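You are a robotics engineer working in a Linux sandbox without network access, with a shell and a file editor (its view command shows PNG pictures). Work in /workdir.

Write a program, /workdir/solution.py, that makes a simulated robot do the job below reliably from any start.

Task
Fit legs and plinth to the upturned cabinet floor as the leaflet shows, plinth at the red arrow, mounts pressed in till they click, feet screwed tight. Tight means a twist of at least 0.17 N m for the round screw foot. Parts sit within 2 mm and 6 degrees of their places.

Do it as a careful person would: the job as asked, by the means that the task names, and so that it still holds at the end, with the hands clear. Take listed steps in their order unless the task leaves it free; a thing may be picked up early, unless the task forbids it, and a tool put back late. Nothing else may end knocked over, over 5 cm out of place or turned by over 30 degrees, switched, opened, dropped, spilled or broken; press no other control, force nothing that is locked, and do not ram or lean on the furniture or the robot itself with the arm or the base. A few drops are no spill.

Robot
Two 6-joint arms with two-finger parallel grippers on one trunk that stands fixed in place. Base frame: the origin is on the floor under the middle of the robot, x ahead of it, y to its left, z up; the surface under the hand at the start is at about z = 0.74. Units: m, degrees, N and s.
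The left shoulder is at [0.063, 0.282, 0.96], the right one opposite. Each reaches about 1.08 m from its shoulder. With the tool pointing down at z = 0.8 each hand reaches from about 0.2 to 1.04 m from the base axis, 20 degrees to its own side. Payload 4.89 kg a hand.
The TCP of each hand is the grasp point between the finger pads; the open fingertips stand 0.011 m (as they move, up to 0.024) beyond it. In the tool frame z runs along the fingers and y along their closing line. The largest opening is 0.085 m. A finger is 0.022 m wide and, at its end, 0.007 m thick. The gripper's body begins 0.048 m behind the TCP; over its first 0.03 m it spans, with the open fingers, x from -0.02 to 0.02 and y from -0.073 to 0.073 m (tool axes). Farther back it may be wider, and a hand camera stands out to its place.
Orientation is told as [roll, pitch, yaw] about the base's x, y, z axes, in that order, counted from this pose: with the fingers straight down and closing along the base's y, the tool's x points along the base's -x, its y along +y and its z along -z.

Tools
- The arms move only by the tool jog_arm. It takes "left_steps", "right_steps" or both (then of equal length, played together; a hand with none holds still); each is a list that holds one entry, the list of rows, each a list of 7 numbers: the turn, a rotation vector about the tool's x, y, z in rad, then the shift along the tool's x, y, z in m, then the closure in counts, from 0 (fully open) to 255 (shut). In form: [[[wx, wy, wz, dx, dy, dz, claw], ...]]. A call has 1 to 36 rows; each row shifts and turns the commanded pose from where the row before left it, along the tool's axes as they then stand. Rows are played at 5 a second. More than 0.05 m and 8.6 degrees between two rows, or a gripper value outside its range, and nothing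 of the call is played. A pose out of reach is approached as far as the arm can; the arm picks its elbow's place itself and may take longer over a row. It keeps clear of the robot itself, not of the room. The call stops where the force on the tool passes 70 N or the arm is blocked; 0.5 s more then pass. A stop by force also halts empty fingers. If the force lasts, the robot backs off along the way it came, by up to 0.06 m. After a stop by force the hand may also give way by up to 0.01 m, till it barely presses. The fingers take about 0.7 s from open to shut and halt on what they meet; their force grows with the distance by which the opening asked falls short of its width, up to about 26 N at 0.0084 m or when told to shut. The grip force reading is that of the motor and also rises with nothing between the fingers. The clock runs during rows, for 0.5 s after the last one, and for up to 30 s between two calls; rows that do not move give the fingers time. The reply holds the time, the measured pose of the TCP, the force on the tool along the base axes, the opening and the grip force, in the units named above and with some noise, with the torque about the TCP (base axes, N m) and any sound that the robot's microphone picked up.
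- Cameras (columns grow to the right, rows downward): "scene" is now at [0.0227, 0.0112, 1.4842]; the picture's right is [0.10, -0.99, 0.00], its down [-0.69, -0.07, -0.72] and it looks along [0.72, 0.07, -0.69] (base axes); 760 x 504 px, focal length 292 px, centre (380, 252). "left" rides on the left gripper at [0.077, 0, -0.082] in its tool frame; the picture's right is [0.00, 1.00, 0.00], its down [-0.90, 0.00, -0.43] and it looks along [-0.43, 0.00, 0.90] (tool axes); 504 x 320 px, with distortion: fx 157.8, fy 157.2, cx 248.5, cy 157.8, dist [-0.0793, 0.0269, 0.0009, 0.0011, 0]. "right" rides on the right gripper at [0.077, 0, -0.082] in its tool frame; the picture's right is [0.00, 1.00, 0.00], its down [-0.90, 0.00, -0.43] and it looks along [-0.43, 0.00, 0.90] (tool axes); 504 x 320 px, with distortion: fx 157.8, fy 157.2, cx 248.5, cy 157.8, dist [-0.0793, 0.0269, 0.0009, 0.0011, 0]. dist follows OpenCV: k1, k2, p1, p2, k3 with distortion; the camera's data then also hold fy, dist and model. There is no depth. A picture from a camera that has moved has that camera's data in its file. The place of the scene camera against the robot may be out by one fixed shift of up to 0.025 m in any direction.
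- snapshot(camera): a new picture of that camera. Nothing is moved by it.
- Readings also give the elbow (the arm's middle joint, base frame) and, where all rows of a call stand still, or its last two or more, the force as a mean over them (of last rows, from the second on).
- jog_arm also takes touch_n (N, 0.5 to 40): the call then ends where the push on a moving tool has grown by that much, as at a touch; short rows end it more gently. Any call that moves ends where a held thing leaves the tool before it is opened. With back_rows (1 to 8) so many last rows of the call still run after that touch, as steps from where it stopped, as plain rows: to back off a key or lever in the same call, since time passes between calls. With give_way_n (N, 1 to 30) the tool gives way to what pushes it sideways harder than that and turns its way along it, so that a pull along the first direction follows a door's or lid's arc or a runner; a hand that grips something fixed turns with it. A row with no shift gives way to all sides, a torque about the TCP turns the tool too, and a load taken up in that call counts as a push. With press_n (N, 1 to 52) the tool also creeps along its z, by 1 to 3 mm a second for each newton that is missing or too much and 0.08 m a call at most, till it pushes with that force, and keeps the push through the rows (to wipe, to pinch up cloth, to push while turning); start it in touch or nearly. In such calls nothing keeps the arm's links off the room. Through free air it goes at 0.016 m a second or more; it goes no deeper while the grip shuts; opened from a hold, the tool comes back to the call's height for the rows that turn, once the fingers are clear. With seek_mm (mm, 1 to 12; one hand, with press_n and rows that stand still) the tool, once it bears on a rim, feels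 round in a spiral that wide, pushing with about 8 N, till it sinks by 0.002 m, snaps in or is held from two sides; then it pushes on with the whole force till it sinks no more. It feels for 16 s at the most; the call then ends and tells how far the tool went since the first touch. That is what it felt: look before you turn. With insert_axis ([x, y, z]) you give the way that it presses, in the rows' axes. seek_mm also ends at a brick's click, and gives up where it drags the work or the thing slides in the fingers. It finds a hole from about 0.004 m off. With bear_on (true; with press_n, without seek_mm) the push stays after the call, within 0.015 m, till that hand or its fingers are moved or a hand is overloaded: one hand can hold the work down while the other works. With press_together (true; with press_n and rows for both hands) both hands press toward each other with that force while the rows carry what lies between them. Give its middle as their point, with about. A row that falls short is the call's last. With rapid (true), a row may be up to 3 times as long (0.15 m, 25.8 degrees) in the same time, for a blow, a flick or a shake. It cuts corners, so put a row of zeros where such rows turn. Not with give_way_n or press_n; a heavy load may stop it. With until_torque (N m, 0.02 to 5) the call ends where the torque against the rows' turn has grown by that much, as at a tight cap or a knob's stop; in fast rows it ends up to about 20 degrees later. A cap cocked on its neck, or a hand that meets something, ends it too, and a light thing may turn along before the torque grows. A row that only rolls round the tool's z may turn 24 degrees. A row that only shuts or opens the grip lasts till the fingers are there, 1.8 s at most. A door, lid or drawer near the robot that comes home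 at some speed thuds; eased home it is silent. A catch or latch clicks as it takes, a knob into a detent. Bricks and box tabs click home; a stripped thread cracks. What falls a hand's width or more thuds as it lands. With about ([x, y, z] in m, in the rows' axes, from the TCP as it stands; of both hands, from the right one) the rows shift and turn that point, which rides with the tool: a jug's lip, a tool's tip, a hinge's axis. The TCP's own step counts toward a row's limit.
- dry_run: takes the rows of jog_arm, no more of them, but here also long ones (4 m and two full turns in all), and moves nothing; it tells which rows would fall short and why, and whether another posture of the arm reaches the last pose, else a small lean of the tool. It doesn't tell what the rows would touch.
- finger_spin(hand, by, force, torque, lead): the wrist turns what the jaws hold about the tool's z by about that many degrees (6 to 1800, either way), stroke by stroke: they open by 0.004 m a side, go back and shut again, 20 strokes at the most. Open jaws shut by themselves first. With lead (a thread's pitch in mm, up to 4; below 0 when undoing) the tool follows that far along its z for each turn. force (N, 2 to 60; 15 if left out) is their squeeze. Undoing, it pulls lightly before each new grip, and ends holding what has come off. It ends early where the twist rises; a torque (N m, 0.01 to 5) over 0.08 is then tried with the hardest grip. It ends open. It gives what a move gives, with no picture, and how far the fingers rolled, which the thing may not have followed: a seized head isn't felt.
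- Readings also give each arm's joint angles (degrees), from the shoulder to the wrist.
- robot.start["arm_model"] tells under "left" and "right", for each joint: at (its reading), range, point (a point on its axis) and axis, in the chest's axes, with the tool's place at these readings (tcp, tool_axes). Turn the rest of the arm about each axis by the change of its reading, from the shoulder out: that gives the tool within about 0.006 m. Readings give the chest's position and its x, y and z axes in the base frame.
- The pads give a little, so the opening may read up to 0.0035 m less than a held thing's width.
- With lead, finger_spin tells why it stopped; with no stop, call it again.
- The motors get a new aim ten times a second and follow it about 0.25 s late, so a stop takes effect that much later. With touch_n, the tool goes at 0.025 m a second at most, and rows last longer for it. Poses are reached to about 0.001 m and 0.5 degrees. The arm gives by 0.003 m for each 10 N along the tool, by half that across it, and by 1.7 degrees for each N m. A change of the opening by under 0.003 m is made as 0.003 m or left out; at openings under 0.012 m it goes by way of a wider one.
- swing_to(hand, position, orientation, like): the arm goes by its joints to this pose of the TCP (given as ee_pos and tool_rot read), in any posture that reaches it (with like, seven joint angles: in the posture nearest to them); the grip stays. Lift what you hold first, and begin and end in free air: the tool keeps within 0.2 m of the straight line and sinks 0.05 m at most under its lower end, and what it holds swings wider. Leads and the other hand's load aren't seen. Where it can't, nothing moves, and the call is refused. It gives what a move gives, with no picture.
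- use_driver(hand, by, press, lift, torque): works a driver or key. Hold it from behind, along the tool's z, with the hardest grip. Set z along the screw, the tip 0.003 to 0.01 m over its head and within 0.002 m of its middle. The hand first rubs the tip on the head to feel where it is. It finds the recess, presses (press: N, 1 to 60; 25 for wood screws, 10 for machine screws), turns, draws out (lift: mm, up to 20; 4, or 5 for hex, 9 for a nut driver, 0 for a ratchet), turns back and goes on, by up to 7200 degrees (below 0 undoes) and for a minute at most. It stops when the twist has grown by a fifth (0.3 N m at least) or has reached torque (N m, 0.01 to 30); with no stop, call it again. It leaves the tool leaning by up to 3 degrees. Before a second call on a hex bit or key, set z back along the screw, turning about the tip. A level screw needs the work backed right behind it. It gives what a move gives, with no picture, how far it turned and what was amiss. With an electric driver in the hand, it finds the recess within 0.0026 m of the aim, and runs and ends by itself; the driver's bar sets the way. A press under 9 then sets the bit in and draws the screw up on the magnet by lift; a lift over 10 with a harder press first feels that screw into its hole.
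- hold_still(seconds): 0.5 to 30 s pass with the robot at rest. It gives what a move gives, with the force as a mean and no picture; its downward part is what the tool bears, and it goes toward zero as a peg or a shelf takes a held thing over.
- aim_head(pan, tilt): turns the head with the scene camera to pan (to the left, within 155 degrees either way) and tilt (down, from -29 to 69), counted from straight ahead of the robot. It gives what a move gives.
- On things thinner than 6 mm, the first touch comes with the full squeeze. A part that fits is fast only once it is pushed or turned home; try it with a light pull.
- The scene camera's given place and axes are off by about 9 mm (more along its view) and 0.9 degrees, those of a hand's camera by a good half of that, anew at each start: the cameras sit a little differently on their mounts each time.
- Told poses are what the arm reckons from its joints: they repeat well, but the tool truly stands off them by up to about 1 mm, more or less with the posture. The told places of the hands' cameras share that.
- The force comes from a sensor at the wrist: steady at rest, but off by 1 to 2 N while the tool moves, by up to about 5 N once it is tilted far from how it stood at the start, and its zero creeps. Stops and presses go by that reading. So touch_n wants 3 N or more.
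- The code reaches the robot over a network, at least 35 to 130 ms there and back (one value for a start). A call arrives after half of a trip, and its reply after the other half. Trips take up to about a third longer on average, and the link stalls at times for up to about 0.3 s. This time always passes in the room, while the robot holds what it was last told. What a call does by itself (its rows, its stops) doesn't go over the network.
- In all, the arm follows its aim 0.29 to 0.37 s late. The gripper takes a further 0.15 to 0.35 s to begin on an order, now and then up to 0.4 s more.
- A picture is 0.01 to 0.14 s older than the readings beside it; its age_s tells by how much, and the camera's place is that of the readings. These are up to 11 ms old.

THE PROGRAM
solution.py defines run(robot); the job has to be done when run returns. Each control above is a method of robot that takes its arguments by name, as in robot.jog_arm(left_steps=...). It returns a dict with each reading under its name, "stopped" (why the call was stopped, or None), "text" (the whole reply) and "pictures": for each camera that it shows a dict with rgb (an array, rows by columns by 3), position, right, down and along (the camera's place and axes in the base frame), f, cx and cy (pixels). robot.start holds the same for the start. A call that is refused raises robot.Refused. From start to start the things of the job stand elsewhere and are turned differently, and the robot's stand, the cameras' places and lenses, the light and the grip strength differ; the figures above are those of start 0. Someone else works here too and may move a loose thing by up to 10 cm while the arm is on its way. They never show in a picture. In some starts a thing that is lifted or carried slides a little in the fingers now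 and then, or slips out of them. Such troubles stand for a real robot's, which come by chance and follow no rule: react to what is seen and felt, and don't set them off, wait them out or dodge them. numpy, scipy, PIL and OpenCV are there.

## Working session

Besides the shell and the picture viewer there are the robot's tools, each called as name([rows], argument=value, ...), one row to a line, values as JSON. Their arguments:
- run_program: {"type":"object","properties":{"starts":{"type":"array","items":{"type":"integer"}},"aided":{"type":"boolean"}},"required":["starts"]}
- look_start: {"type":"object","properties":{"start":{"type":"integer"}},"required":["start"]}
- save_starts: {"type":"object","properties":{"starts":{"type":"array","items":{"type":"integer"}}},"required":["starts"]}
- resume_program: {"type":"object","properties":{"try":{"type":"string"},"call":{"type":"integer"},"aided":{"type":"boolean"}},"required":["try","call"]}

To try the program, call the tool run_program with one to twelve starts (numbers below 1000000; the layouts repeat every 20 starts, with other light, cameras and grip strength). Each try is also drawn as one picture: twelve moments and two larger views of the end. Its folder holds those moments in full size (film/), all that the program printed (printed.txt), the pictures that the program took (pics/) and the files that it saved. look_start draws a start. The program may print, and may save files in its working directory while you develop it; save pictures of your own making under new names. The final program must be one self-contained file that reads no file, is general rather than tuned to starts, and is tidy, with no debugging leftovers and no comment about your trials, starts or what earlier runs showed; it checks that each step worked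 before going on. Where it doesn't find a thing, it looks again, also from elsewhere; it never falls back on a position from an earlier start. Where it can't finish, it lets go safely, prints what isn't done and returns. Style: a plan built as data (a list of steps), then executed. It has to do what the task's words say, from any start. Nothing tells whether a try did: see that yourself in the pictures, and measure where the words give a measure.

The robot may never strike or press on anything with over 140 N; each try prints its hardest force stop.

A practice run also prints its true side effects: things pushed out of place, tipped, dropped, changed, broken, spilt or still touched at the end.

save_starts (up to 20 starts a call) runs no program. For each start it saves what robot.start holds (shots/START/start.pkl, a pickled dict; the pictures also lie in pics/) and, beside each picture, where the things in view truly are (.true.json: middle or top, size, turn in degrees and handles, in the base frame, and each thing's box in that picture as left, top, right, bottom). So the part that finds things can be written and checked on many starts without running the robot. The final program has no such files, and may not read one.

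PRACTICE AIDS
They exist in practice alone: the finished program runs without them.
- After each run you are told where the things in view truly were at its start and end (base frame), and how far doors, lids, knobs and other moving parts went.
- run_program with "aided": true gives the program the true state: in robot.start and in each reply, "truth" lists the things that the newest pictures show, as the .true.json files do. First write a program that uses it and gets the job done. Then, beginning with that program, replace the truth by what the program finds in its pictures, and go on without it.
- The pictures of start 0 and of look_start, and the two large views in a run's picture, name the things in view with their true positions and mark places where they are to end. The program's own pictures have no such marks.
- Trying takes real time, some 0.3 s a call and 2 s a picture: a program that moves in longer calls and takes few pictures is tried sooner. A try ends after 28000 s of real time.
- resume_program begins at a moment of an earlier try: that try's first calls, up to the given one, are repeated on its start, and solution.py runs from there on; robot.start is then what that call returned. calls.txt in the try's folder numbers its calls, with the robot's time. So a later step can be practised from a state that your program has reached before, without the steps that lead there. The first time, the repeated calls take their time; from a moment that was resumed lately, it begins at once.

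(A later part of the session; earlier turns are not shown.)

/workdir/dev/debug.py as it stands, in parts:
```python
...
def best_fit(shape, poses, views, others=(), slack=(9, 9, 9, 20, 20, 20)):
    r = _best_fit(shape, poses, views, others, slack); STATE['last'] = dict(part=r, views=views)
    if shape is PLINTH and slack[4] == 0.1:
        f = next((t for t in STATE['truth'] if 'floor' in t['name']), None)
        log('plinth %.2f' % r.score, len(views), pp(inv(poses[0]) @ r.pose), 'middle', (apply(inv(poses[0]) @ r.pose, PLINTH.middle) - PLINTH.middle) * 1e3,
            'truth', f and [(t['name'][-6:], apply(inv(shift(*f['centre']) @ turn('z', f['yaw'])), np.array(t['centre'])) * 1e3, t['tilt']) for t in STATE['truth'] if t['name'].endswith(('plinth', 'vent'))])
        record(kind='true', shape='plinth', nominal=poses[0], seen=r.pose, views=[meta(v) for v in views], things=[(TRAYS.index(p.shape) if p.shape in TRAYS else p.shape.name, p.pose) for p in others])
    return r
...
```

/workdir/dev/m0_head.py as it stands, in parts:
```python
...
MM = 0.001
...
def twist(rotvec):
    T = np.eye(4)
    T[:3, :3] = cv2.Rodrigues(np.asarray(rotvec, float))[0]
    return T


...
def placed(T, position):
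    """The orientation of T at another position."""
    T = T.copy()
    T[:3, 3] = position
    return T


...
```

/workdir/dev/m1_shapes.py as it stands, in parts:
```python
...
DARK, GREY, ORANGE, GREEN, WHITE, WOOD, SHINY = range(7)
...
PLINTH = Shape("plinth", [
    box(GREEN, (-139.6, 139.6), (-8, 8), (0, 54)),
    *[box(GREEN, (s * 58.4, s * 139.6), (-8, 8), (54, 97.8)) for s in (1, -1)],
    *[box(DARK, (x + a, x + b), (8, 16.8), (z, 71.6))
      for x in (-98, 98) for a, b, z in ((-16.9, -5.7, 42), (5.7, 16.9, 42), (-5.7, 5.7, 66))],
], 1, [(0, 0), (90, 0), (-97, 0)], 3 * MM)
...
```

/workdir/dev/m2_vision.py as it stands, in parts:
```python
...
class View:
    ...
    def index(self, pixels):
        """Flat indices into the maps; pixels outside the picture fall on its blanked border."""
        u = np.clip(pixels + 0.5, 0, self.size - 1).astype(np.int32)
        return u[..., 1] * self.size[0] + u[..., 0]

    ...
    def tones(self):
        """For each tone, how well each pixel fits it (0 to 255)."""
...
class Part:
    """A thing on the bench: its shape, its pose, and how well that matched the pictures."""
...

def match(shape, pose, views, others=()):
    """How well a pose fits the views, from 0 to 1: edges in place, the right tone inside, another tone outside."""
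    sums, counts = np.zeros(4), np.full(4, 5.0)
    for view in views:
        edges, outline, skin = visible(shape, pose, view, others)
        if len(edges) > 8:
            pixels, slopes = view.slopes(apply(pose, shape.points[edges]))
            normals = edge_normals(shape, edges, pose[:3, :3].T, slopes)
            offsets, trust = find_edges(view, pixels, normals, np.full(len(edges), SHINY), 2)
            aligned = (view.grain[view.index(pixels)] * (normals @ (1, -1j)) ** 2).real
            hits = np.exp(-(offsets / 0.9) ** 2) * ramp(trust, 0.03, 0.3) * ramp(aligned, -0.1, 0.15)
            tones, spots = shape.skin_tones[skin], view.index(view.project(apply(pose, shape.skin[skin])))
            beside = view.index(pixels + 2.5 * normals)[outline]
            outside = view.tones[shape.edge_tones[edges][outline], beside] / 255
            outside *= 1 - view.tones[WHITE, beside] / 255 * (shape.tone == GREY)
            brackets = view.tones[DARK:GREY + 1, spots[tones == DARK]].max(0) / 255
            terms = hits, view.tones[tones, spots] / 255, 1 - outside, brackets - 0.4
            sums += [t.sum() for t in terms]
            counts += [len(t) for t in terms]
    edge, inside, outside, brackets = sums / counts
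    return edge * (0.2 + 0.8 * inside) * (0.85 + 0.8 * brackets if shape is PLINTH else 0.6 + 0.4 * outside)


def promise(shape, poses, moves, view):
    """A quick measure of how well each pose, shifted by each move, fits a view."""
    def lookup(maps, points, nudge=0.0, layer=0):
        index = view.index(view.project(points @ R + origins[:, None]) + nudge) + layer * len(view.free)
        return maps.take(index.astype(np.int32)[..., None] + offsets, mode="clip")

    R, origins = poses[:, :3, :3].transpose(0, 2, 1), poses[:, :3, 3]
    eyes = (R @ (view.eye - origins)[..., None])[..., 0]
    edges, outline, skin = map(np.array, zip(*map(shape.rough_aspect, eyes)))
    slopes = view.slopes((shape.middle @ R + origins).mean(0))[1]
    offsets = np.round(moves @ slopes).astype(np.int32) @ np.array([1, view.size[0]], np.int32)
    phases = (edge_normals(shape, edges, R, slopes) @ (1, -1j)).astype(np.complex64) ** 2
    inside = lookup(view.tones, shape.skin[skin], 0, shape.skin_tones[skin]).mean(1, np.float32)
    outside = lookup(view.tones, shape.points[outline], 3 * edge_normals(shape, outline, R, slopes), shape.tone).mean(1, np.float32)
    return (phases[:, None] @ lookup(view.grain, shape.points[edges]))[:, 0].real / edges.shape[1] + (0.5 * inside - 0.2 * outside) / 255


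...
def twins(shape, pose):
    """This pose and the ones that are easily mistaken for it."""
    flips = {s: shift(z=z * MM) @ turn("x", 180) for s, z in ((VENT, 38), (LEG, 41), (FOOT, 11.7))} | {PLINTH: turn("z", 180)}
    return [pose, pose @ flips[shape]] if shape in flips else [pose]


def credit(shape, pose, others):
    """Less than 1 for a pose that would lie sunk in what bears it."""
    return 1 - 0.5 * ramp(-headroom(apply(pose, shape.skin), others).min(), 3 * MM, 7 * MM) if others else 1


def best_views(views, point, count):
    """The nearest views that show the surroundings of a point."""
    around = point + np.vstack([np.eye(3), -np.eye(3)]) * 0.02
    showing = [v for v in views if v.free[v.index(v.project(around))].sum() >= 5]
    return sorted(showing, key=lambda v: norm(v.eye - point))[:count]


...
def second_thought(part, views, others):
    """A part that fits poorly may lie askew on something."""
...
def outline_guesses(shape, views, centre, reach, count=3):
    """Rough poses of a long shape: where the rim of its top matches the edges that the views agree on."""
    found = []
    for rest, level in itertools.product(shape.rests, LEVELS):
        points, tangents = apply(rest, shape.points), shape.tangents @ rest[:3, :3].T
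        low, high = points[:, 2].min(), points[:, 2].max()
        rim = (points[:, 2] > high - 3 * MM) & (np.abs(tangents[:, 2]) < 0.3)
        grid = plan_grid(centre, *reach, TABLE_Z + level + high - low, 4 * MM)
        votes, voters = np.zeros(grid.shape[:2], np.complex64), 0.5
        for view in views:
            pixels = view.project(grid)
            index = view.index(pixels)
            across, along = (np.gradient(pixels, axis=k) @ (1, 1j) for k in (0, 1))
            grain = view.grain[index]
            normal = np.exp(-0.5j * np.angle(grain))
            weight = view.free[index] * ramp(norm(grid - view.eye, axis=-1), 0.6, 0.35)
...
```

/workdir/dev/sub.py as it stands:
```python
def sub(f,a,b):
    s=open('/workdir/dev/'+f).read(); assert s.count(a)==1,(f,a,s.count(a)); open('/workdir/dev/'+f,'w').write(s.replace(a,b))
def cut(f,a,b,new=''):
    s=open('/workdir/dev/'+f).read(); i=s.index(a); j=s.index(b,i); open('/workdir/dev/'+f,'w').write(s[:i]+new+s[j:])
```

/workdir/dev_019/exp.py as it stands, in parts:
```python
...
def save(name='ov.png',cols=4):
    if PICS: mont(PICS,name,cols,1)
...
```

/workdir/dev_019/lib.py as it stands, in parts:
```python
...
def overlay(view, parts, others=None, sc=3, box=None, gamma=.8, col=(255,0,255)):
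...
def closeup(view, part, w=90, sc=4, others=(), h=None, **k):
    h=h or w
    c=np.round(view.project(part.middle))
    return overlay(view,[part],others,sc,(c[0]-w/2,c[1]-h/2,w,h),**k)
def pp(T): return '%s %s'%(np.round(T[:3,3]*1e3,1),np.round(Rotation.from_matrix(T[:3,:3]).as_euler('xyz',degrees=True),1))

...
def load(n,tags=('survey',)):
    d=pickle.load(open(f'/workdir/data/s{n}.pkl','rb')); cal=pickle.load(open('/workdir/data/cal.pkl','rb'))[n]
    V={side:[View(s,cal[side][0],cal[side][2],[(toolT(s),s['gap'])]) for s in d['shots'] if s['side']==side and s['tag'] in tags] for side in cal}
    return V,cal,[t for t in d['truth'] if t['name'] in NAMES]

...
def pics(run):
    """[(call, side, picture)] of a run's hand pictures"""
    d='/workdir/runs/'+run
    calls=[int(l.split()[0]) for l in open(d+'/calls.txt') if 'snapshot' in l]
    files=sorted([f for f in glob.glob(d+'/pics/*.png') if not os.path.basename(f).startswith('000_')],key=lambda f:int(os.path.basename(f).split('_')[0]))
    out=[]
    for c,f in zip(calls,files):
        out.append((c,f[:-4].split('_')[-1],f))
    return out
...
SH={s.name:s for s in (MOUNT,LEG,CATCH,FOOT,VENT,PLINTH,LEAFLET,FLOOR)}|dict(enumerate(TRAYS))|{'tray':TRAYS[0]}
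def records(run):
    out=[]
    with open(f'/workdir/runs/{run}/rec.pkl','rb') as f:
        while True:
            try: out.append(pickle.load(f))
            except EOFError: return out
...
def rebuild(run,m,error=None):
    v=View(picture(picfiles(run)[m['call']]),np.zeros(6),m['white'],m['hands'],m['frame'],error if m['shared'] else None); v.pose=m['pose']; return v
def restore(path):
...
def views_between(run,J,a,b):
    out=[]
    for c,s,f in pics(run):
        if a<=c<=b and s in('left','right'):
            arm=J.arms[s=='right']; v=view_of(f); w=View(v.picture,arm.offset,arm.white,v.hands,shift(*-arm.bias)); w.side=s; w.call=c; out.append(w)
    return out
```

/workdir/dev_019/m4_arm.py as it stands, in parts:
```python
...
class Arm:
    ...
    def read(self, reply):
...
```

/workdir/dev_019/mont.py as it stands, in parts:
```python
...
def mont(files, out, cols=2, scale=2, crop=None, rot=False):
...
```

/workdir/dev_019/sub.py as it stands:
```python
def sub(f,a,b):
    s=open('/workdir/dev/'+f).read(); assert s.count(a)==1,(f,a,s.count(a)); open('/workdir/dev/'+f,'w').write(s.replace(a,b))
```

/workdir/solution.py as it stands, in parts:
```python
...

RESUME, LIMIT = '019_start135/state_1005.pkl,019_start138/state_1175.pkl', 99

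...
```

View /workdir/runs/020_start135/film.png

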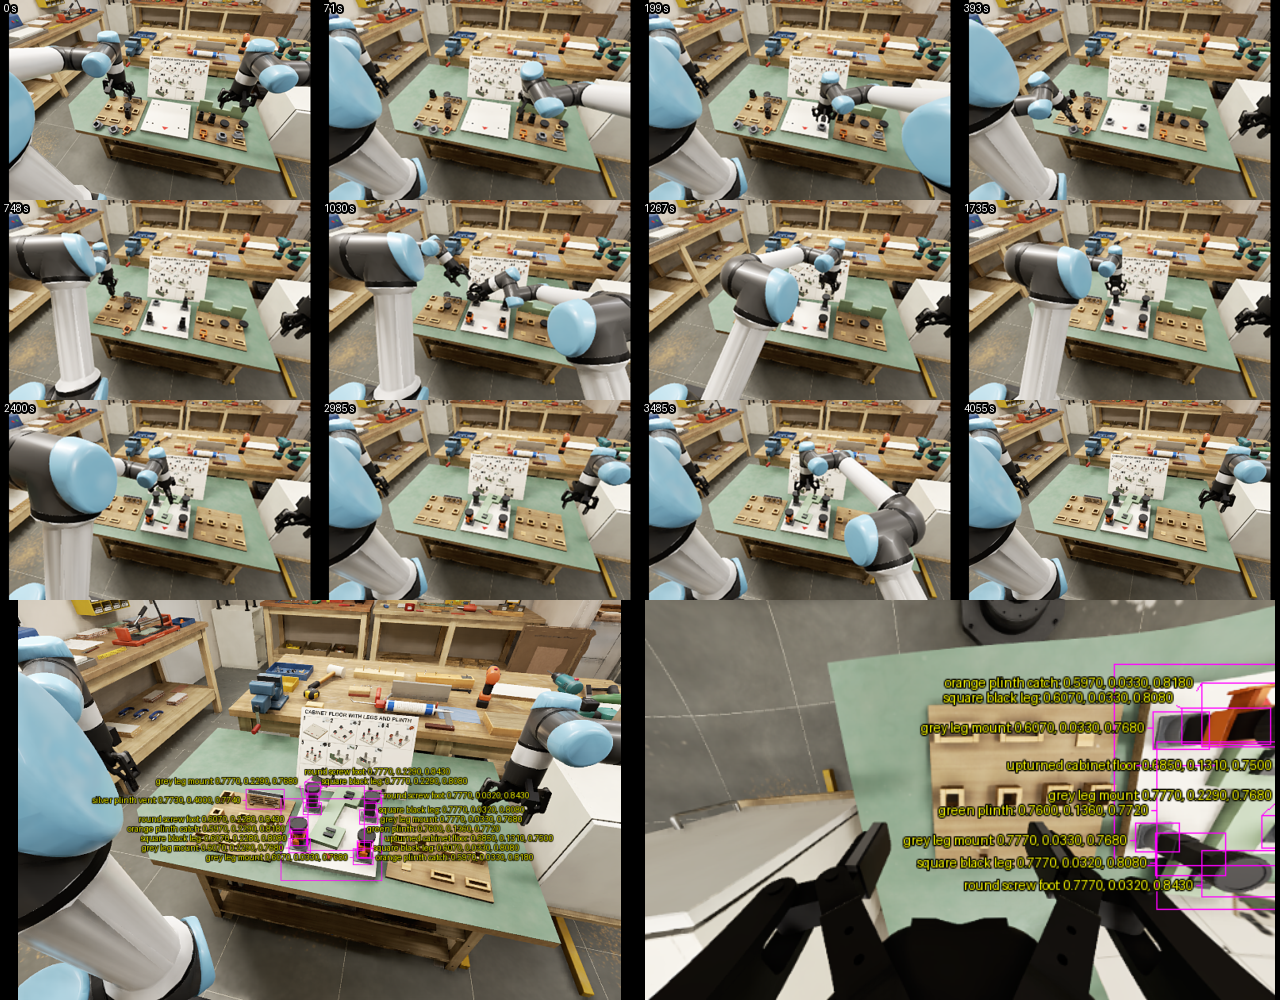

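```bash
cd /workdir; cat >> dev/lib.py <<'E'
def updates(run):
    for r in records(run):
        if r['kind']=='update':
            r['known']=[Part(SH[n],p) for n,p in r['things']]
            r['load']=lambda r=r:[([rebuild(run,m) for m in ms],c,reach) for ms,c,reach in r['regions']]
            yield r
E
cat > /tmp/a.py <<'E'
from lib import *
for r in updates('020_start135'):
    if r['call'] not in (1067,1193,1254,1320): continue
    known=[p for p in r['known'] if p.shape is not PLINTH]
    for views,c,reach in r['load']():
        print(r['call'],len(views),c,reach)
        for pose in outline_guesses(PLINTH,views,c,reach,5):
            near=best_views(views,pose[:3,3],6); p=best_fit(PLINTH,twins(PLINTH,pose),near,known); q=second_thought(p,best_views(views,p.middle,4),known)
            print('  ',pp(pose),'%.2f'%p.score,p.middle*1e3,'%.2f'%q.score,q.middle*1e3,pp(q.pose))
    if r['call'] in (1067,1254): mont([overlay(v,[],sc=1.2) for v in views],2).save('/tmp/m%d.png'%r['call'])
E
cat dev/mont.py; dev/py /tmp/a.py
```

```text
import sys
from PIL import Image
def mont(files, out, cols=2, scale=2, crop=None, rot=False):
    ims=[Image.open(f).convert('RGB') if isinstance(f,str) else Image.fromarray(f) for f in files]
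    if crop: ims=[i.crop(crop) for i in ims]
    if rot: ims=[i.rotate(180) for i in ims]
    ims=[i.resize((int(i.width*scale),int(i.height*scale)),Image.BICUBIC) for i in ims]
    w=max(i.width for i in ims); h=max(i.height for i in ims)
    rows=(len(ims)+cols-1)//cols
    W=Image.new('RGB',(w*cols,h*rows))
    for k,i in enumerate(ims): W.paste(i,((k%cols)*w,(k//cols)*h))
    W.save(out)
1067 4 [ 0.8 -0.2] (0.2, 0.2)
   [ 626.8 -197.4  785.4] [-97.   0.  76.] 0.09 [ 577.9 -187.1  776. ] 0.11 [ 584.6 -187.   777.9] [ 623.  -196.5  806.9] [-121.1    0.6   75.8]
   [ 626.8 -185.4  785.4] [ -97.    0. -104.] 0.06 [ 671.2 -197.9  779.5] 0.06 [ 671.2 -197.9  779.5] [ 624.5 -185.4  770.9] [85.1 -1.8 75.3]
   [ 618.8 -205.4  774.4] [ -97.    0. -104.] 0.06 [ 665.1 -219.4  774.9] 0.06 [ 665.1 -219.4  774.9] [ 618.  -207.3  768.5] [87.6  0.2 75.6]
   [ 626.8 -169.4  765.4] [-97.   0.  76.] 0.05 [ 580.6 -156.2  754.2] 0.19 [ 609.6 -155.4  774.8] [ 639.3 -156.9  813.8] [-139.7   13.6   68.6]
   [ 614.8 -173.4  774.4] [-97.   0. -96.] 0.04 [ 663.9 -177.7  774.5] 0.06 [ 673.7 -177.7  779.3] [ 626.  -166.   781.7] [98.  -1.7 76.2]Traceback (most recent call last):
    format = EXTENSION[ext]
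             ~~~~~~~~~^^^^^
KeyError: ''

The above exception was the direct cause of the following exception:

Traceback (most recent call last):
  File "/tmp/a.py", line 10, in <module>
    if r['call'] in (1067,1254): mont([overlay(v,[],sc=1.2) for v in views],2).save('/tmp/m%d.png'%r['call'])
                                 ~~~~^^^^^^^^^^^^^^^^^^^^^^^^^^^^^^^^^^^^^^^^^
  File "/workdir/dev/mont.py", line 12, in mont
    W.save(out)
    ~~~~~~^^^^^
ValueError: unknown file extension: 
```

```bash
cd /workdir; sed -i "s#mont(\[overlay(v,\[\],sc=1.2) for v in views\],2).save('/tmp/m%d.png'%r\['call'\])#M+=[overlay(v,[],sc=1) for v in views[:3]]#; s#^for r in updates#M=[]\nfor r in updates#" /tmp/a.py; echo "mont(M,'/tmp/m.png',3,1)" >> /tmp/a.py; dev/py /tmp/a.py
```

```text
1067 4 [ 0.8 -0.2] (0.2, 0.2)
   [ 626.8 -197.4  785.4] [-97.   0.  76.] 0.09 [ 577.9 -187.1  776. ] 0.11 [ 584.6 -187.   777.9] [ 623.  -196.5  806.9] [-121.1    0.6   75.8]
   [ 626.8 -185.4  785.4] [ -97.    0. -104.] 0.06 [ 671.2 -197.9  779.5] 0.06 [ 671.2 -197.9  779.5] [ 624.5 -185.4  770.9] [85.1 -1.8 75.3]
   [ 618.8 -205.4  774.4] [ -97.    0. -104.] 0.06 [ 665.1 -219.4  774.9] 0.06 [ 665.1 -219.4  774.9] [ 618.  -207.3  768.5] [87.6  0.2 75.6]
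   [ 626.8 -169.4  765.4] [-97.   0.  76.] 0.05 [ 580.6 -156.2  754.2] 0.19 [ 609.6 -155.4  774.8] [ 639.3 -156.9  813.8] [-139.7   13.6   68.6]
   [ 614.8 -173.4  774.4] [-97.   0. -96.] 0.04 [ 663.9 -177.7  774.5] 0.06 [ 673.7 -177.7  779.3] [ 626.  -166.   781.7] [98.  -1.7 76.2]
1193 4 [ 0.8 -0. ] (0.2, 0.2)
   [604.1  18.7 774.4] [-97.   0.  88.] 0.08 [552.8  19.4 762.4] 0.30 [556.4  36.  794.5] [603.4  35.2 780.4] [-68.    5.4  90.6]
   [600.1  98.7 765.4] [-97.   0. -92.] 0.03 [646.5 104.5 748.3] 0.09 [666.4 141.  800.7] [623.5 141.1 824.5] [-114.2    8.3  -94.7]
   [604.1  86.7 765.4] [-97.   0.  88.] 0.09 [554.7  90.6 754.5] 0.31 [562.2  86.5 806.3] [609.2  84.9 792.2] [-68.1  -5.2  86.5]
   [608.1  14.7 785.4] [-97.   0. -92.] 0.08 [650.6  20.9 763.6] 0.08 [650.6  20.9 763.6] [602.6  22.8 774. ] [-97.1   4.2 -93.2]
   [ 596.1 -241.3  765.4] [-97.  -0. -88.] 0.03 [ 638.3 -247.   758.4] 0.04 [ 656.2 -232.4  752.9] [ 609.2 -222.9  742.4] [82.2 17.  74.6]
1254 4 [0.7 0.1] (0.2, 0.2)
   [650.9 -24.8 765.4] [-97.   0. -44.] 0.04 [686.3  11.6 755.7] 0.10 [727.9  31.1 823.5] [701.5   0.3 796. ] [-50.6   3.1 -38.4]
   [650.9 175.2 774.4] [-97.   0. -52.] 0.04 [687.8 205.1 762.2] 0.04 [687.8 205.1 762.2] [650.2 175.8 774. ] [-98.8   0.6 -52.2]
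   [638.9  15.2 785.4] [-97.   0. 136.] 0.07 [606.6 -25.  768. ] 0.23 [590.7 -16.  799.4] [602.2  19.4 831.4] [-126.     7.8  155.2]
   [642.9 -16.8 765.4] [-97.   0. 136.] 0.03 [610.1 -54.7 749. ] 0.15 [622.2 -24.8 788.4] [660.    1.5 805.6] [-105.8  -11.3  129. ]
   [662.9 163.2 774.4] [-97.   0. 128.] 0.04 [624.6 132.1 767.2] 0.08 [639.5 118.8 792.2] [674.5 153.2 794.6] [-87.7   4.3 134.3]
1320 11 [0.7 0.5] (0.38, 0.36)
   [484.  676.  765.4] [-97.   0. -96.] 0.08 [531.  674.6 751. ] 0.08 [531.  674.6 751. ] [483.2 678.9 761.3] [-96.9  -0.2 -95. ]
   [484.  648.  765.4] [-97.   0.  84.] 0.12 [434.8 657.  765.1] 0.12 [434.8 657.  765.1] [483.5 651.2 766.5] [-86.5  -3.6  83.3]
   [376.  240.  785.4] [ -97.    0. -112.] 0.11 [418.1 211.4 779.7] 0.11 [418.1 211.4 779.7] [372.8 230.2 782.1] [97.9  1.1 67.5]
   [1024.   504.   765.4] [-97.   0.  88.] 0.07 [975.9 505.1 761.3] 0.07 [975.9 505.1 761.3] [1024.8  504.3  765.5] [100.1   1.  -90.8]
   [1012.   508.   774.4] [-97.   0. -92.] 0.10 [1055.6  505.4  768.8] 0.10 [1055.6  505.4  768.8] [1007.8  510.1  779. ] [-97.  -3. -95.]
1320 10 [ 0.7 -0.2] (0.38, 0.36)
   [ 940.  -412.   785.4] [-97.   0.  -8.] 0.09 [ 949.6 -366.3  768.9] 0.09 [ 949.6 -366.3  768.9] [ 944.4 -409.7  791.3] [-112.     1.8   -7.7]
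   [ 484.  -492.   785.4] [-97.   0. 156.] 0.14 [ 463.4 -533.6  784.6] 0.14 [ 463.4 -533.6  784.6] [ 484.7 -489.5  788.4] [ 99.7   2.  -25.6]
   [ 972.  -416.   785.4] [-97.   0. 172.] 0.07 [ 964.2 -462.2  772.3] 0.09 [ 983.2 -469.8  780.5] [ 977.6 -432.5  811.9] [-124.7    2.1 -173.3]
   [ 516.  -508.   785.4] [-97.   0. -24.] 0.06 [ 536.  -463.8  783.6] 0.24 [ 553.6 -470.8  842. ] [ 526.5 -488.9  805.2] [ 44.2 -15.3 141.8]
   [ 996.  -244.   765.4] [-97.   0.  84.] 0.06 [ 948.1 -239.8  765.7] 0.09 [ 966.5 -244.6  773.8] [1010.3 -246.4  751.7] [ 68.4   2.1 -93.3]
```

View /tmp/m.png

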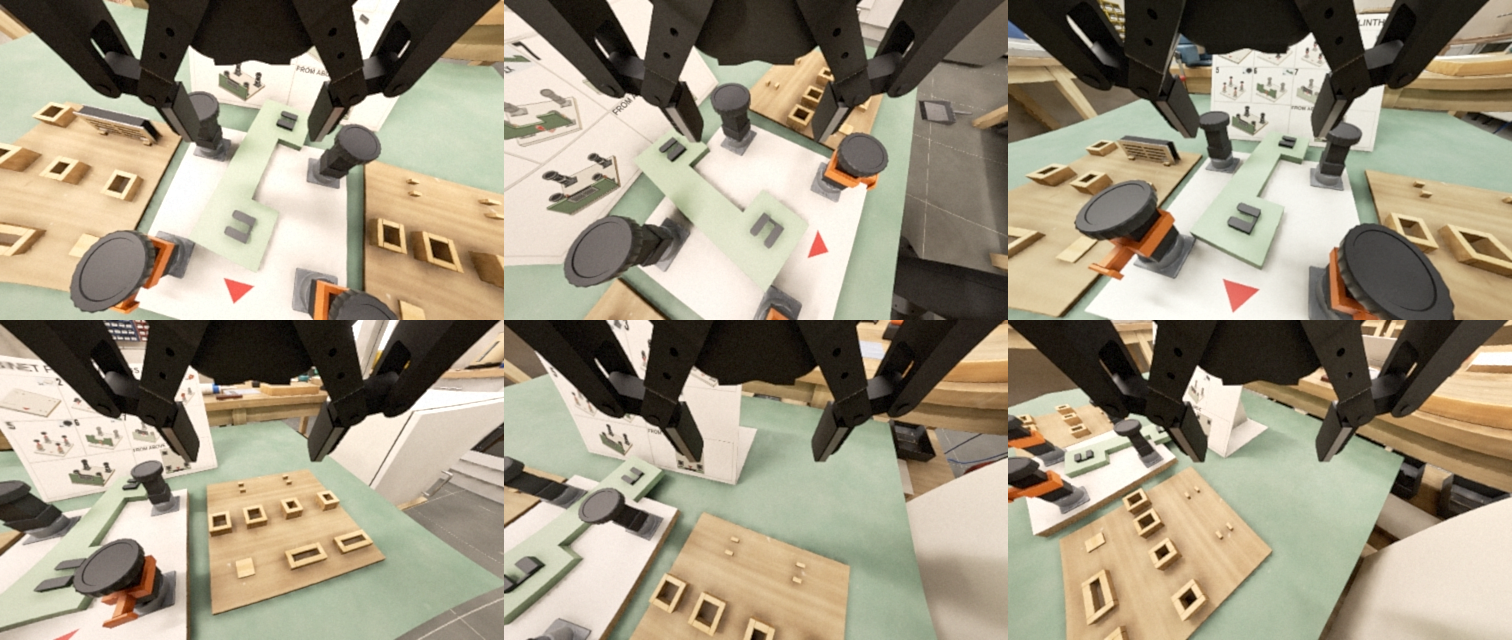

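```bash
cd /workdir; cat > /tmp/e.py <<'E'
from sub import *
sub('lib.py','for c,f in zip(calls,files):','for c,f in zip(calls[-len(files):],files):')
sub('m2_vision.py','''        low, high = points[:, 2].min(), points[:, 2].max()
        rim = (points[:, 2] > high - 3 * MM) & (np.abs(tangents[:, 2]) < 0.3)
''','''        rim = (points[:, 2] > points[:, 2].max() - 14 * MM) & (np.maximum(shape.n1 @ rest[2, :3], shape.n2 @ rest[2, :3]) > 0.9)
        low, high = points[:, 2].min(), points[rim, 2].mean()
''')
E
dev/py /tmp/e.py; ls runs/020_start135/pics | head -5; ls runs/020_start135/pics/*.png | wc -l; grep -c snapshot runs/020_start135/calls.txt; head -3 runs/020_start135/calls.txt; dev/py /tmp/a.py
```

```text
1076_right.json
1076_right.png
1079_right.json
1079_right.png
1082_right.json
367
516
1 0.1 s snapshot
2 3.0 s jog_arm
3 5.2 s jog_arm
1067 4 [ 0.8 -0.2] (0.2, 0.2)
   [ 766.8 -185.4  765.4] [-97.   0.  84.] 0.04 [ 720.3 -179.   750.5] 0.06 [ 721.3 -172.9  735.8] [ 769.6 -177.6  743.2] [-93.6  -8.   85.7]
   [ 778.8 -201.4  760. ] [ 0.  0. 84.] 0.62 [ 779.7 -201.6  810.2] 0.62 [ 779.7 -201.6  810.2] [ 775.4 -201.2  761.3] [  0.    0.1 -94.2]
   [ 778.8 -201.4  760. ] [  0.   0. -96.] 0.62 [ 779.7 -201.6  810.2] 0.62 [ 779.7 -201.6  810.2] [ 775.4 -201.2  761.3] [  0.    0.1 -94.2]
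   [ 618.8 -173.4  765.4] [-97.   0. -92.] 0.05 [ 668.4 -176.5  754.9] 0.05 [ 668.4 -176.5  754.9] [ 619.4 -175.8  758. ] [-88.4   0.1 -90.9]
   [ 778.8 -401.4  760. ] [ 0.  0. 92.] 0.13 [ 786.  -396.2  803.7] 0.38 [ 766.1 -399.   809.2] [ 761.8 -398.3  760.3] [  0.1   0.4 -93.8]
1193 4 [ 0.8 -0. ] (0.2, 0.2)
   [744.1 -21.3 774.4] [ -97.    0. -180.] 0.60 [751.2 -70.9 776.2] 0.60 [751.2 -70.9 776.2] [751.3 -22.  772.3] [90.5  9.7 -0.9]
   [744.1 -21.3 768. ] [90.  0.  0.] 0.60 [751.2 -70.9 776.2] 0.60 [751.2 -70.9 776.2] [751.3 -22.  772.3] [90.5  9.7 -0.9]
   [756.1 -17.3 748. ] [90.  0. -4.] 0.11 [749.9 -63.  744. ] 0.53 [749.7 -70.9 767.6] [751.3 -22.  772.3] [-90.4  -9.7 179. ]
   [ 740.1 -125.3  765.4] [-97.   0.   0.] 0.17 [745.1 -74.6 759.5] 0.27 [749.5 -70.8 767.8] [ 749.4 -119.7  771.7] [-89.5   9.6  -0.9]
   [616.1 -17.3 765.4] [-97.   0.   4.] 0.05 [612.6  36.  753.7] 0.08 [636.7  29.9 734.9] [651.3 -12.2 755.4] [-110.9   17.4   10.9]
1254 4 [0.7 0.1] (0.2, 0.2)
   [770.9 183.2 774.4] [-97.   0. 168.] 0.32 [759.3 136.8 763.8] 0.32 [759.3 136.8 763.8] [768.2 184.9 768.4] [-90.3   0.  169.6]
   [770.9 183.2 768. ] [ 90.   0. -12.] 0.32 [759.3 136.8 763.8] 0.32 [759.3 136.8 763.8] [768.2 184.9 768.4] [-90.3   0.  169.6]
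   [746.9  79.2 768. ] [ 90.   0. 168.] 0.09 [757.3 126.  772.6] 0.10 [757.3 125.3 770.3] [748.6  80.8 751.4] [ 72.5  -0.3 169.1]
   [750.9  83.2 774.4] [-97.   0.  -8.] 0.08 [758.9 134.7 762.9] 0.15 [759.3 136.8 763.7] [750.4  88.7 767.8] [-89.7   0.  -10.4]
   [590.9 235.2 740. ] [ 0.  0. 84.] 0.03 [594.6 227.  786.4] 0.37 [566.5 208.8 830.2] [528.5 208.8 799. ] [-45.4  -0.1 -90.1]
1320 11 [0.7 0.5] (0.38, 0.36)
   [768.  184.  774.4] [-97.   0. 168.] 0.34 [759.2 136.6 772.6] 0.34 [759.2 136.6 772.6] [768.  184.8 768.5] [ 90.4  -0.1 -10.4]
   [768. 184. 768.] [ 90.   0. -12.] 0.34 [759.2 136.6 772.6] 0.34 [759.2 136.6 772.6] [768.  184.8 768.5] [ 90.4  -0.1 -10.4]
   [1068.  420.  760.] [ 0.  0. 92.] 0.15 [1086.   419.1  800.3] 0.15 [1086.   419.1  800.3] [1078.1  418.6  751.8] [ -4.1  -0.1 -86.3]
   [1068.  420.  760.] [  0.   0. -88.] 0.15 [1086.   419.1  800.3] 0.15 [1086.   419.1  800.3] [1078.1  418.6  751.8] [ -4.1  -0.1 -86.3]
   [788.  424.  765.4] [-97.   0.  88.] 0.04 [739.2 422.3 754.5] 0.04 [739.2 422.3 754.5] [787.1 421.4 764.9] [-97.2   1.5  88.6]
1320 10 [ 0.7 -0.2] (0.38, 0.36)
   [ 768. -536.  768.] [ 90.   0. -12.] 0.02 [ 755.2 -586.   769. ] 0.05 [ 728.1 -602.1  818.1] [ 721.3 -555.1  830.6] [109.8  -0.9   8. ]
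   [ 764.  -540.   774.4] [-97.   0. 172.] 0.02 [ 758.3 -592.3  768.7] 0.06 [ 695.  -620.9  826.9] [ 671.1 -579.2  837. ] [107.1   8.7  31.6]
   [ 616.  -176.   765.4] [-97.   0. -92.] 0.05 [ 665.7 -176.5  758.4] 0.05 [ 665.7 -176.5  758.4] [ 616.8 -174.6  762. ] [-89.1  -2.1 -92.1]
   [ 680. -332.  748.] [ 90.   0. 176.] 0.08 [ 685.9 -287.7  732.9] 0.18 [ 686.2 -289.9  728. ] [ 683.2 -337.   741.6] [-100.9   -0.3   -3.6]
   [ 552.  -176.   765.4] [-97.   0. -96.] 0.03 [ 603.3 -181.4  743.9] 0.22 [ 588.  -179.7  710.9] [ 549.  -177.4  740.6] [-122.1    0.5  -93.7]
```

```bash
cd /workdir; cat > /tmp/b.py <<'E'
from lib import *
import inspect
src=open('/workdir/dev/m2_vision.py').read(); i=src.index('def match('); j=src.index('def promise(')
exec(src[i:j].replace('def match(','def terms(').replace('    return edge *','    return np.round([edge,inside,outside,brackets],2).tolist()\n    return edge *'))
def P(x,y,z,a,b,c): return placed(twist(Rotation.from_euler('xyz',(a,b,c),True).as_rotvec()),np.array([x,y,z])*MM)
M=[]
for r in updates('020_start135'):
    known=[p for p in r['known'] if p.shape is not PLINTH]
    cands={1254:[P(768,184.8,768.5,90.4,-.1,-10.4),P(768.2,184.9,768.4,-90.3,0,169.6),P(528.5,208.8,799,-45.4,0,-90.1)],1067:[P(775.4,-201.2,761.3,0,.1,-94.2),P(761.8,-398.3,760.3,.1,.4,-93.8)],1193:[P(751.3,-22,772.3,90.5,9.7,-.9)]}.get(r['call'],[])
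    for pose in cands:
        views=r['load']()[0][0]
        print(r['call'],pp(pose),terms(PLINTH,pose,views,known),'%.2f'%match(PLINTH,pose,views,known),credit(PLINTH,pose,known))
        if r['call']==1254 and not M:
            for v in views[:2]: M+=[closeup(v,Part(PLINTH,pose),240,3,known,200), cv2.resize(np.dstack([v.tones[GREEN].reshape(320,504)[::-1,::-1]]*3),None,fx=1.42,fy=1.42)]
mont(M,'/tmp/m.png',2,1)
E
dev/py /tmp/b.py
```

```text
1067 [ 775.4 -201.2  761.3] [  0.    0.1 -94.2] [0.86, 0.78, 0.64, 0.01] 0.61 1.0
1067 [ 761.8 -398.3  760.3] [  0.1   0.4 -93.8] [0.51, 0.66, 0.57, 0.24] 0.39 1.0
1193 [751.3 -22.  772.3] [90.5  9.7 -0.9] [0.78, 0.81, 0.63, 0.14] 0.64 0.9383212756117429
1254 [768.  184.8 768.5] [ 90.4  -0.1 -10.4] [0.78, 0.77, 0.85, 0.09] 0.59 0.5
1254 [768.2 184.9 768.4] [-90.3  -0.  169.6] [0.85, 0.87, 0.85, 0.0] 0.64 0.5
1254 [528.5 208.8 799. ] [-45.4  -0.  -90.1] [0.26, 0.85, 0.64, 0.28] 0.25 1.0
```

View /tmp/m.png

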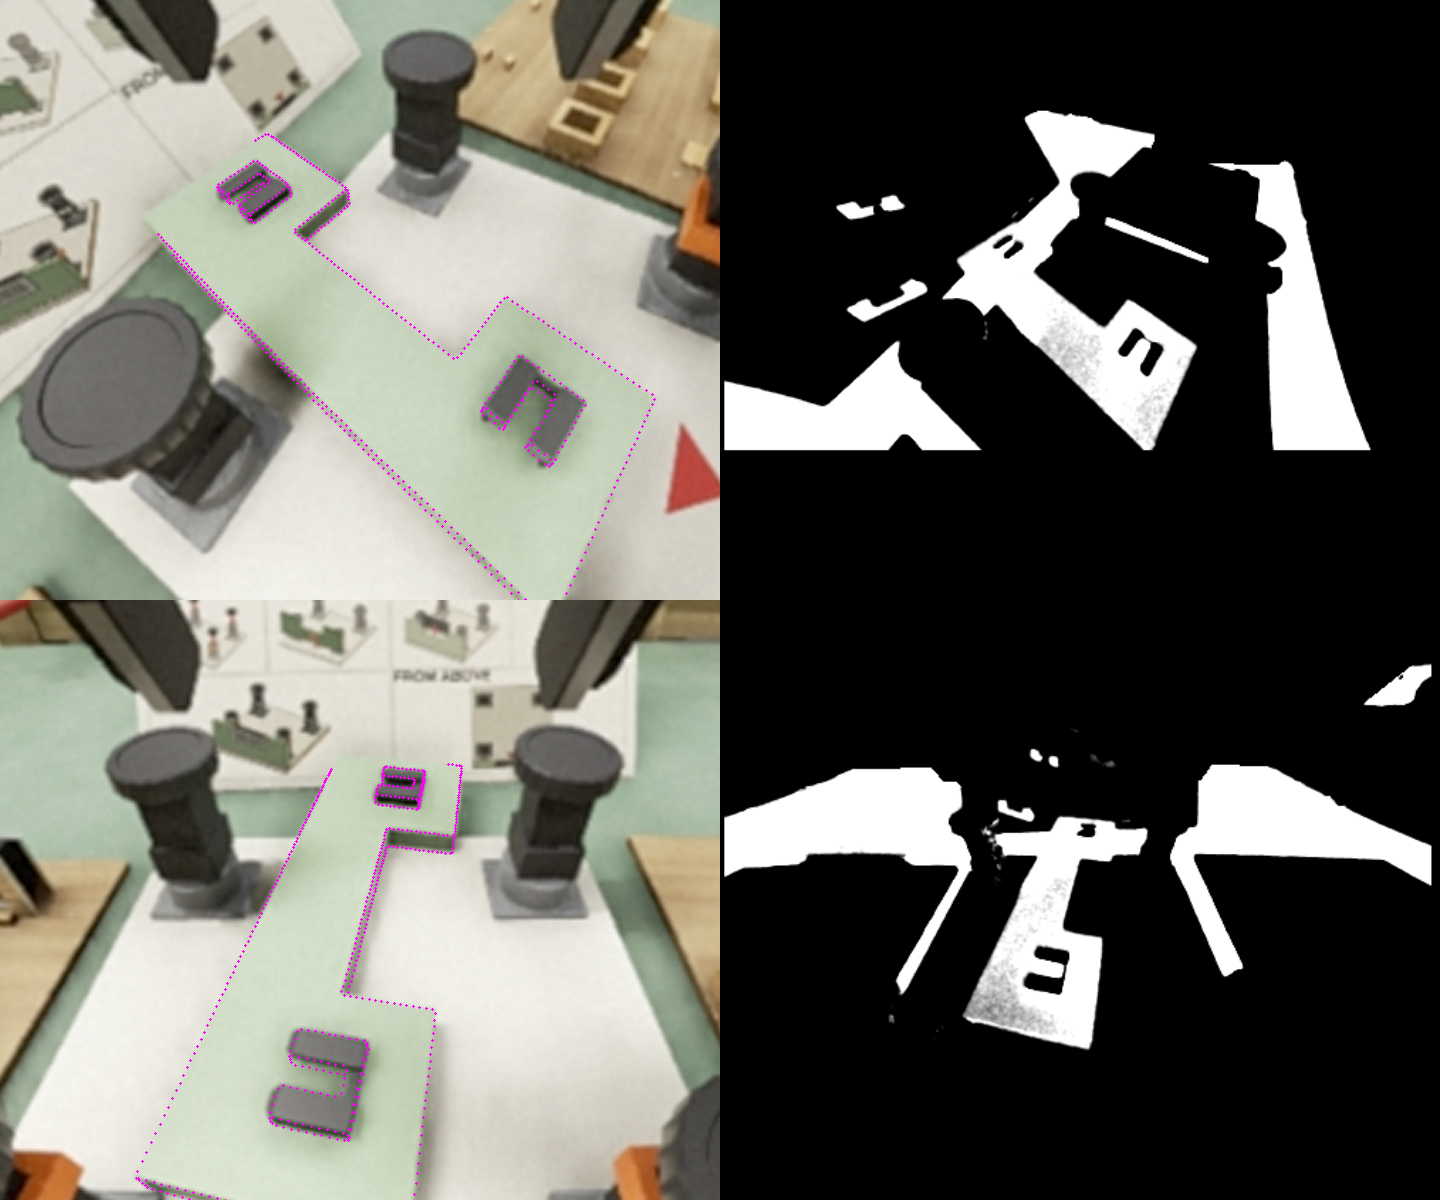

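```bash
cd /workdir; cat > /tmp/b.py <<'E'
from lib import *
src=open('/workdir/dev/m2_vision.py').read(); i=src.index('def match('); j=src.index('def promise(')
exec(src[i:j].replace('def match(','def match2(').replace("view.tones[DARK:GREY + 1, spots[tones == DARK]].max(0) / 255","1 - view.tones[GREEN, spots[tones == DARK]] / 255").replace('view.tones[tones, spots] / 255,','view.tones[tones, spots][tones == GREEN] / 255,'))
def P(x,y,z,a,b,c): return placed(twist(Rotation.from_euler('xyz',(a,b,c),True).as_rotvec()),np.array([x,y,z])*MM)
def show(tag,pose,views,known): print(tag,*['%.2f/%.2f'%(f(PLINTH,pose,views,known),f(PLINTH,twins(PLINTH,pose)[1],views,known)) for f in (match,match2)])
for r in updates('020_start135'):
    known=[p for p in r['known'] if p.shape is not PLINTH]
    cands={1254:[P(768,184.8,768.5,90.4,-.1,-10.4),P(528.5,208.8,799,-45.4,0,-90.1)],1067:[P(775.4,-201.2,761.3,0,.1,-94.2),P(761.8,-398.3,760.3,.1,.4,-93.8)],1193:[P(751.3,-22,772.3,90.5,9.7,-.9)]}.get(r['call'],[])
    for pose in cands: show(r['call'],pose,r['load']()[0][0],known)
print(pp(known[1].pose))
for run in sorted(os.listdir('/workdir/runs')):
    if run.startswith(('018','019')):
        for r in records(run):
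            if r.get('shape')=='plinth' and r['kind']=='inspect': show(run,r['after'],[rebuild(run,m) for m in r['views']],[Part(SH[n],p) for n,p in r['things']])
            if r.get('shape')=='plinth' and r['kind']=='gauge': show('   gauge',r['grip'],[rebuild(run,m,np.zeros(3)) for m in r['views']],[])
J=restore('019_start135/state_1005'); V=views_between('019_start135',J,0,69)
mont([overlay(v,[J.bench.boards[0]],[],sc=1.5) for v in V[:5:2]+V[11:16:2]],'/tmp/m.png',2,1)
E
dev/py /tmp/b.py; python3 - <<'E'
import json,glob
for f in glob.glob('/workdir/shots/15/pics/*scene.true.json')+glob.glob('/workdir/shots/15/*scene.true.json'):
    T=json.load(open(f)); T=T if isinstance(T,list) else T.get('things',T)
    print([t for t in T if 'leaf' in t['name'] or 'card' in t['name']])
E
```

```text
1067 0.61/0.28 0.76/0.45
1067 0.39/0.20 0.42/0.29
1193 0.64/0.64 0.67/0.64
1254 0.59/0.64 0.65/0.64
1254 0.25/0.10 0.27/0.12
[874.6 109.2 743.7] [0.  0.2 3.9]
018_start120 0.57/0.24 0.57/0.43
   gauge 0.58/0.29 0.62/0.31
018_start121 0.83/0.67 0.88/0.67
   gauge 0.62/0.30 0.63/0.36
   gauge 0.68/0.32 0.70/0.41
018_start122 0.69/0.28 0.61/0.35
   gauge 0.48/0.25 0.47/0.26
   gauge 0.58/0.31 0.59/0.35
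018_start123 0.62/0.25 0.62/0.40
   gauge 0.54/0.27 0.57/0.31
018_start124 0.70/0.28 0.70/0.34
   gauge 0.63/0.31 0.67/0.37
   gauge 0.61/0.32 0.64/0.38
018_start125 0.57/0.24 0.57/0.42
   gauge 0.43/0.22 0.45/0.26
019_start130 0.58/0.24 0.58/0.48
   gauge 0.56/0.29 0.57/0.36
   gauge 0.53/0.27 0.54/0.34
019_start131 0.47/0.21 0.47/0.40
019_start131 0.41/0.23 0.45/0.41
   gauge 0.51/0.28 0.52/0.32
019_start133 0.63/0.26 0.63/0.36
   gauge 0.65/0.32 0.68/0.36
019_start134 0.55/0.23 0.55/0.46
019_start134 0.66/0.25 0.66/0.28
   gauge 0.41/0.25 0.44/0.27
019_start135 0.56/0.23 0.56/0.43
   gauge 0.61/0.31 0.65/0.33
019_start136 0.53/0.23 0.53/0.49
   gauge 0.54/0.26 0.56/0.30
019_start138 0.75/0.64 0.85/0.64
   gauge 0.39/0.19 0.39/0.22
[]
```

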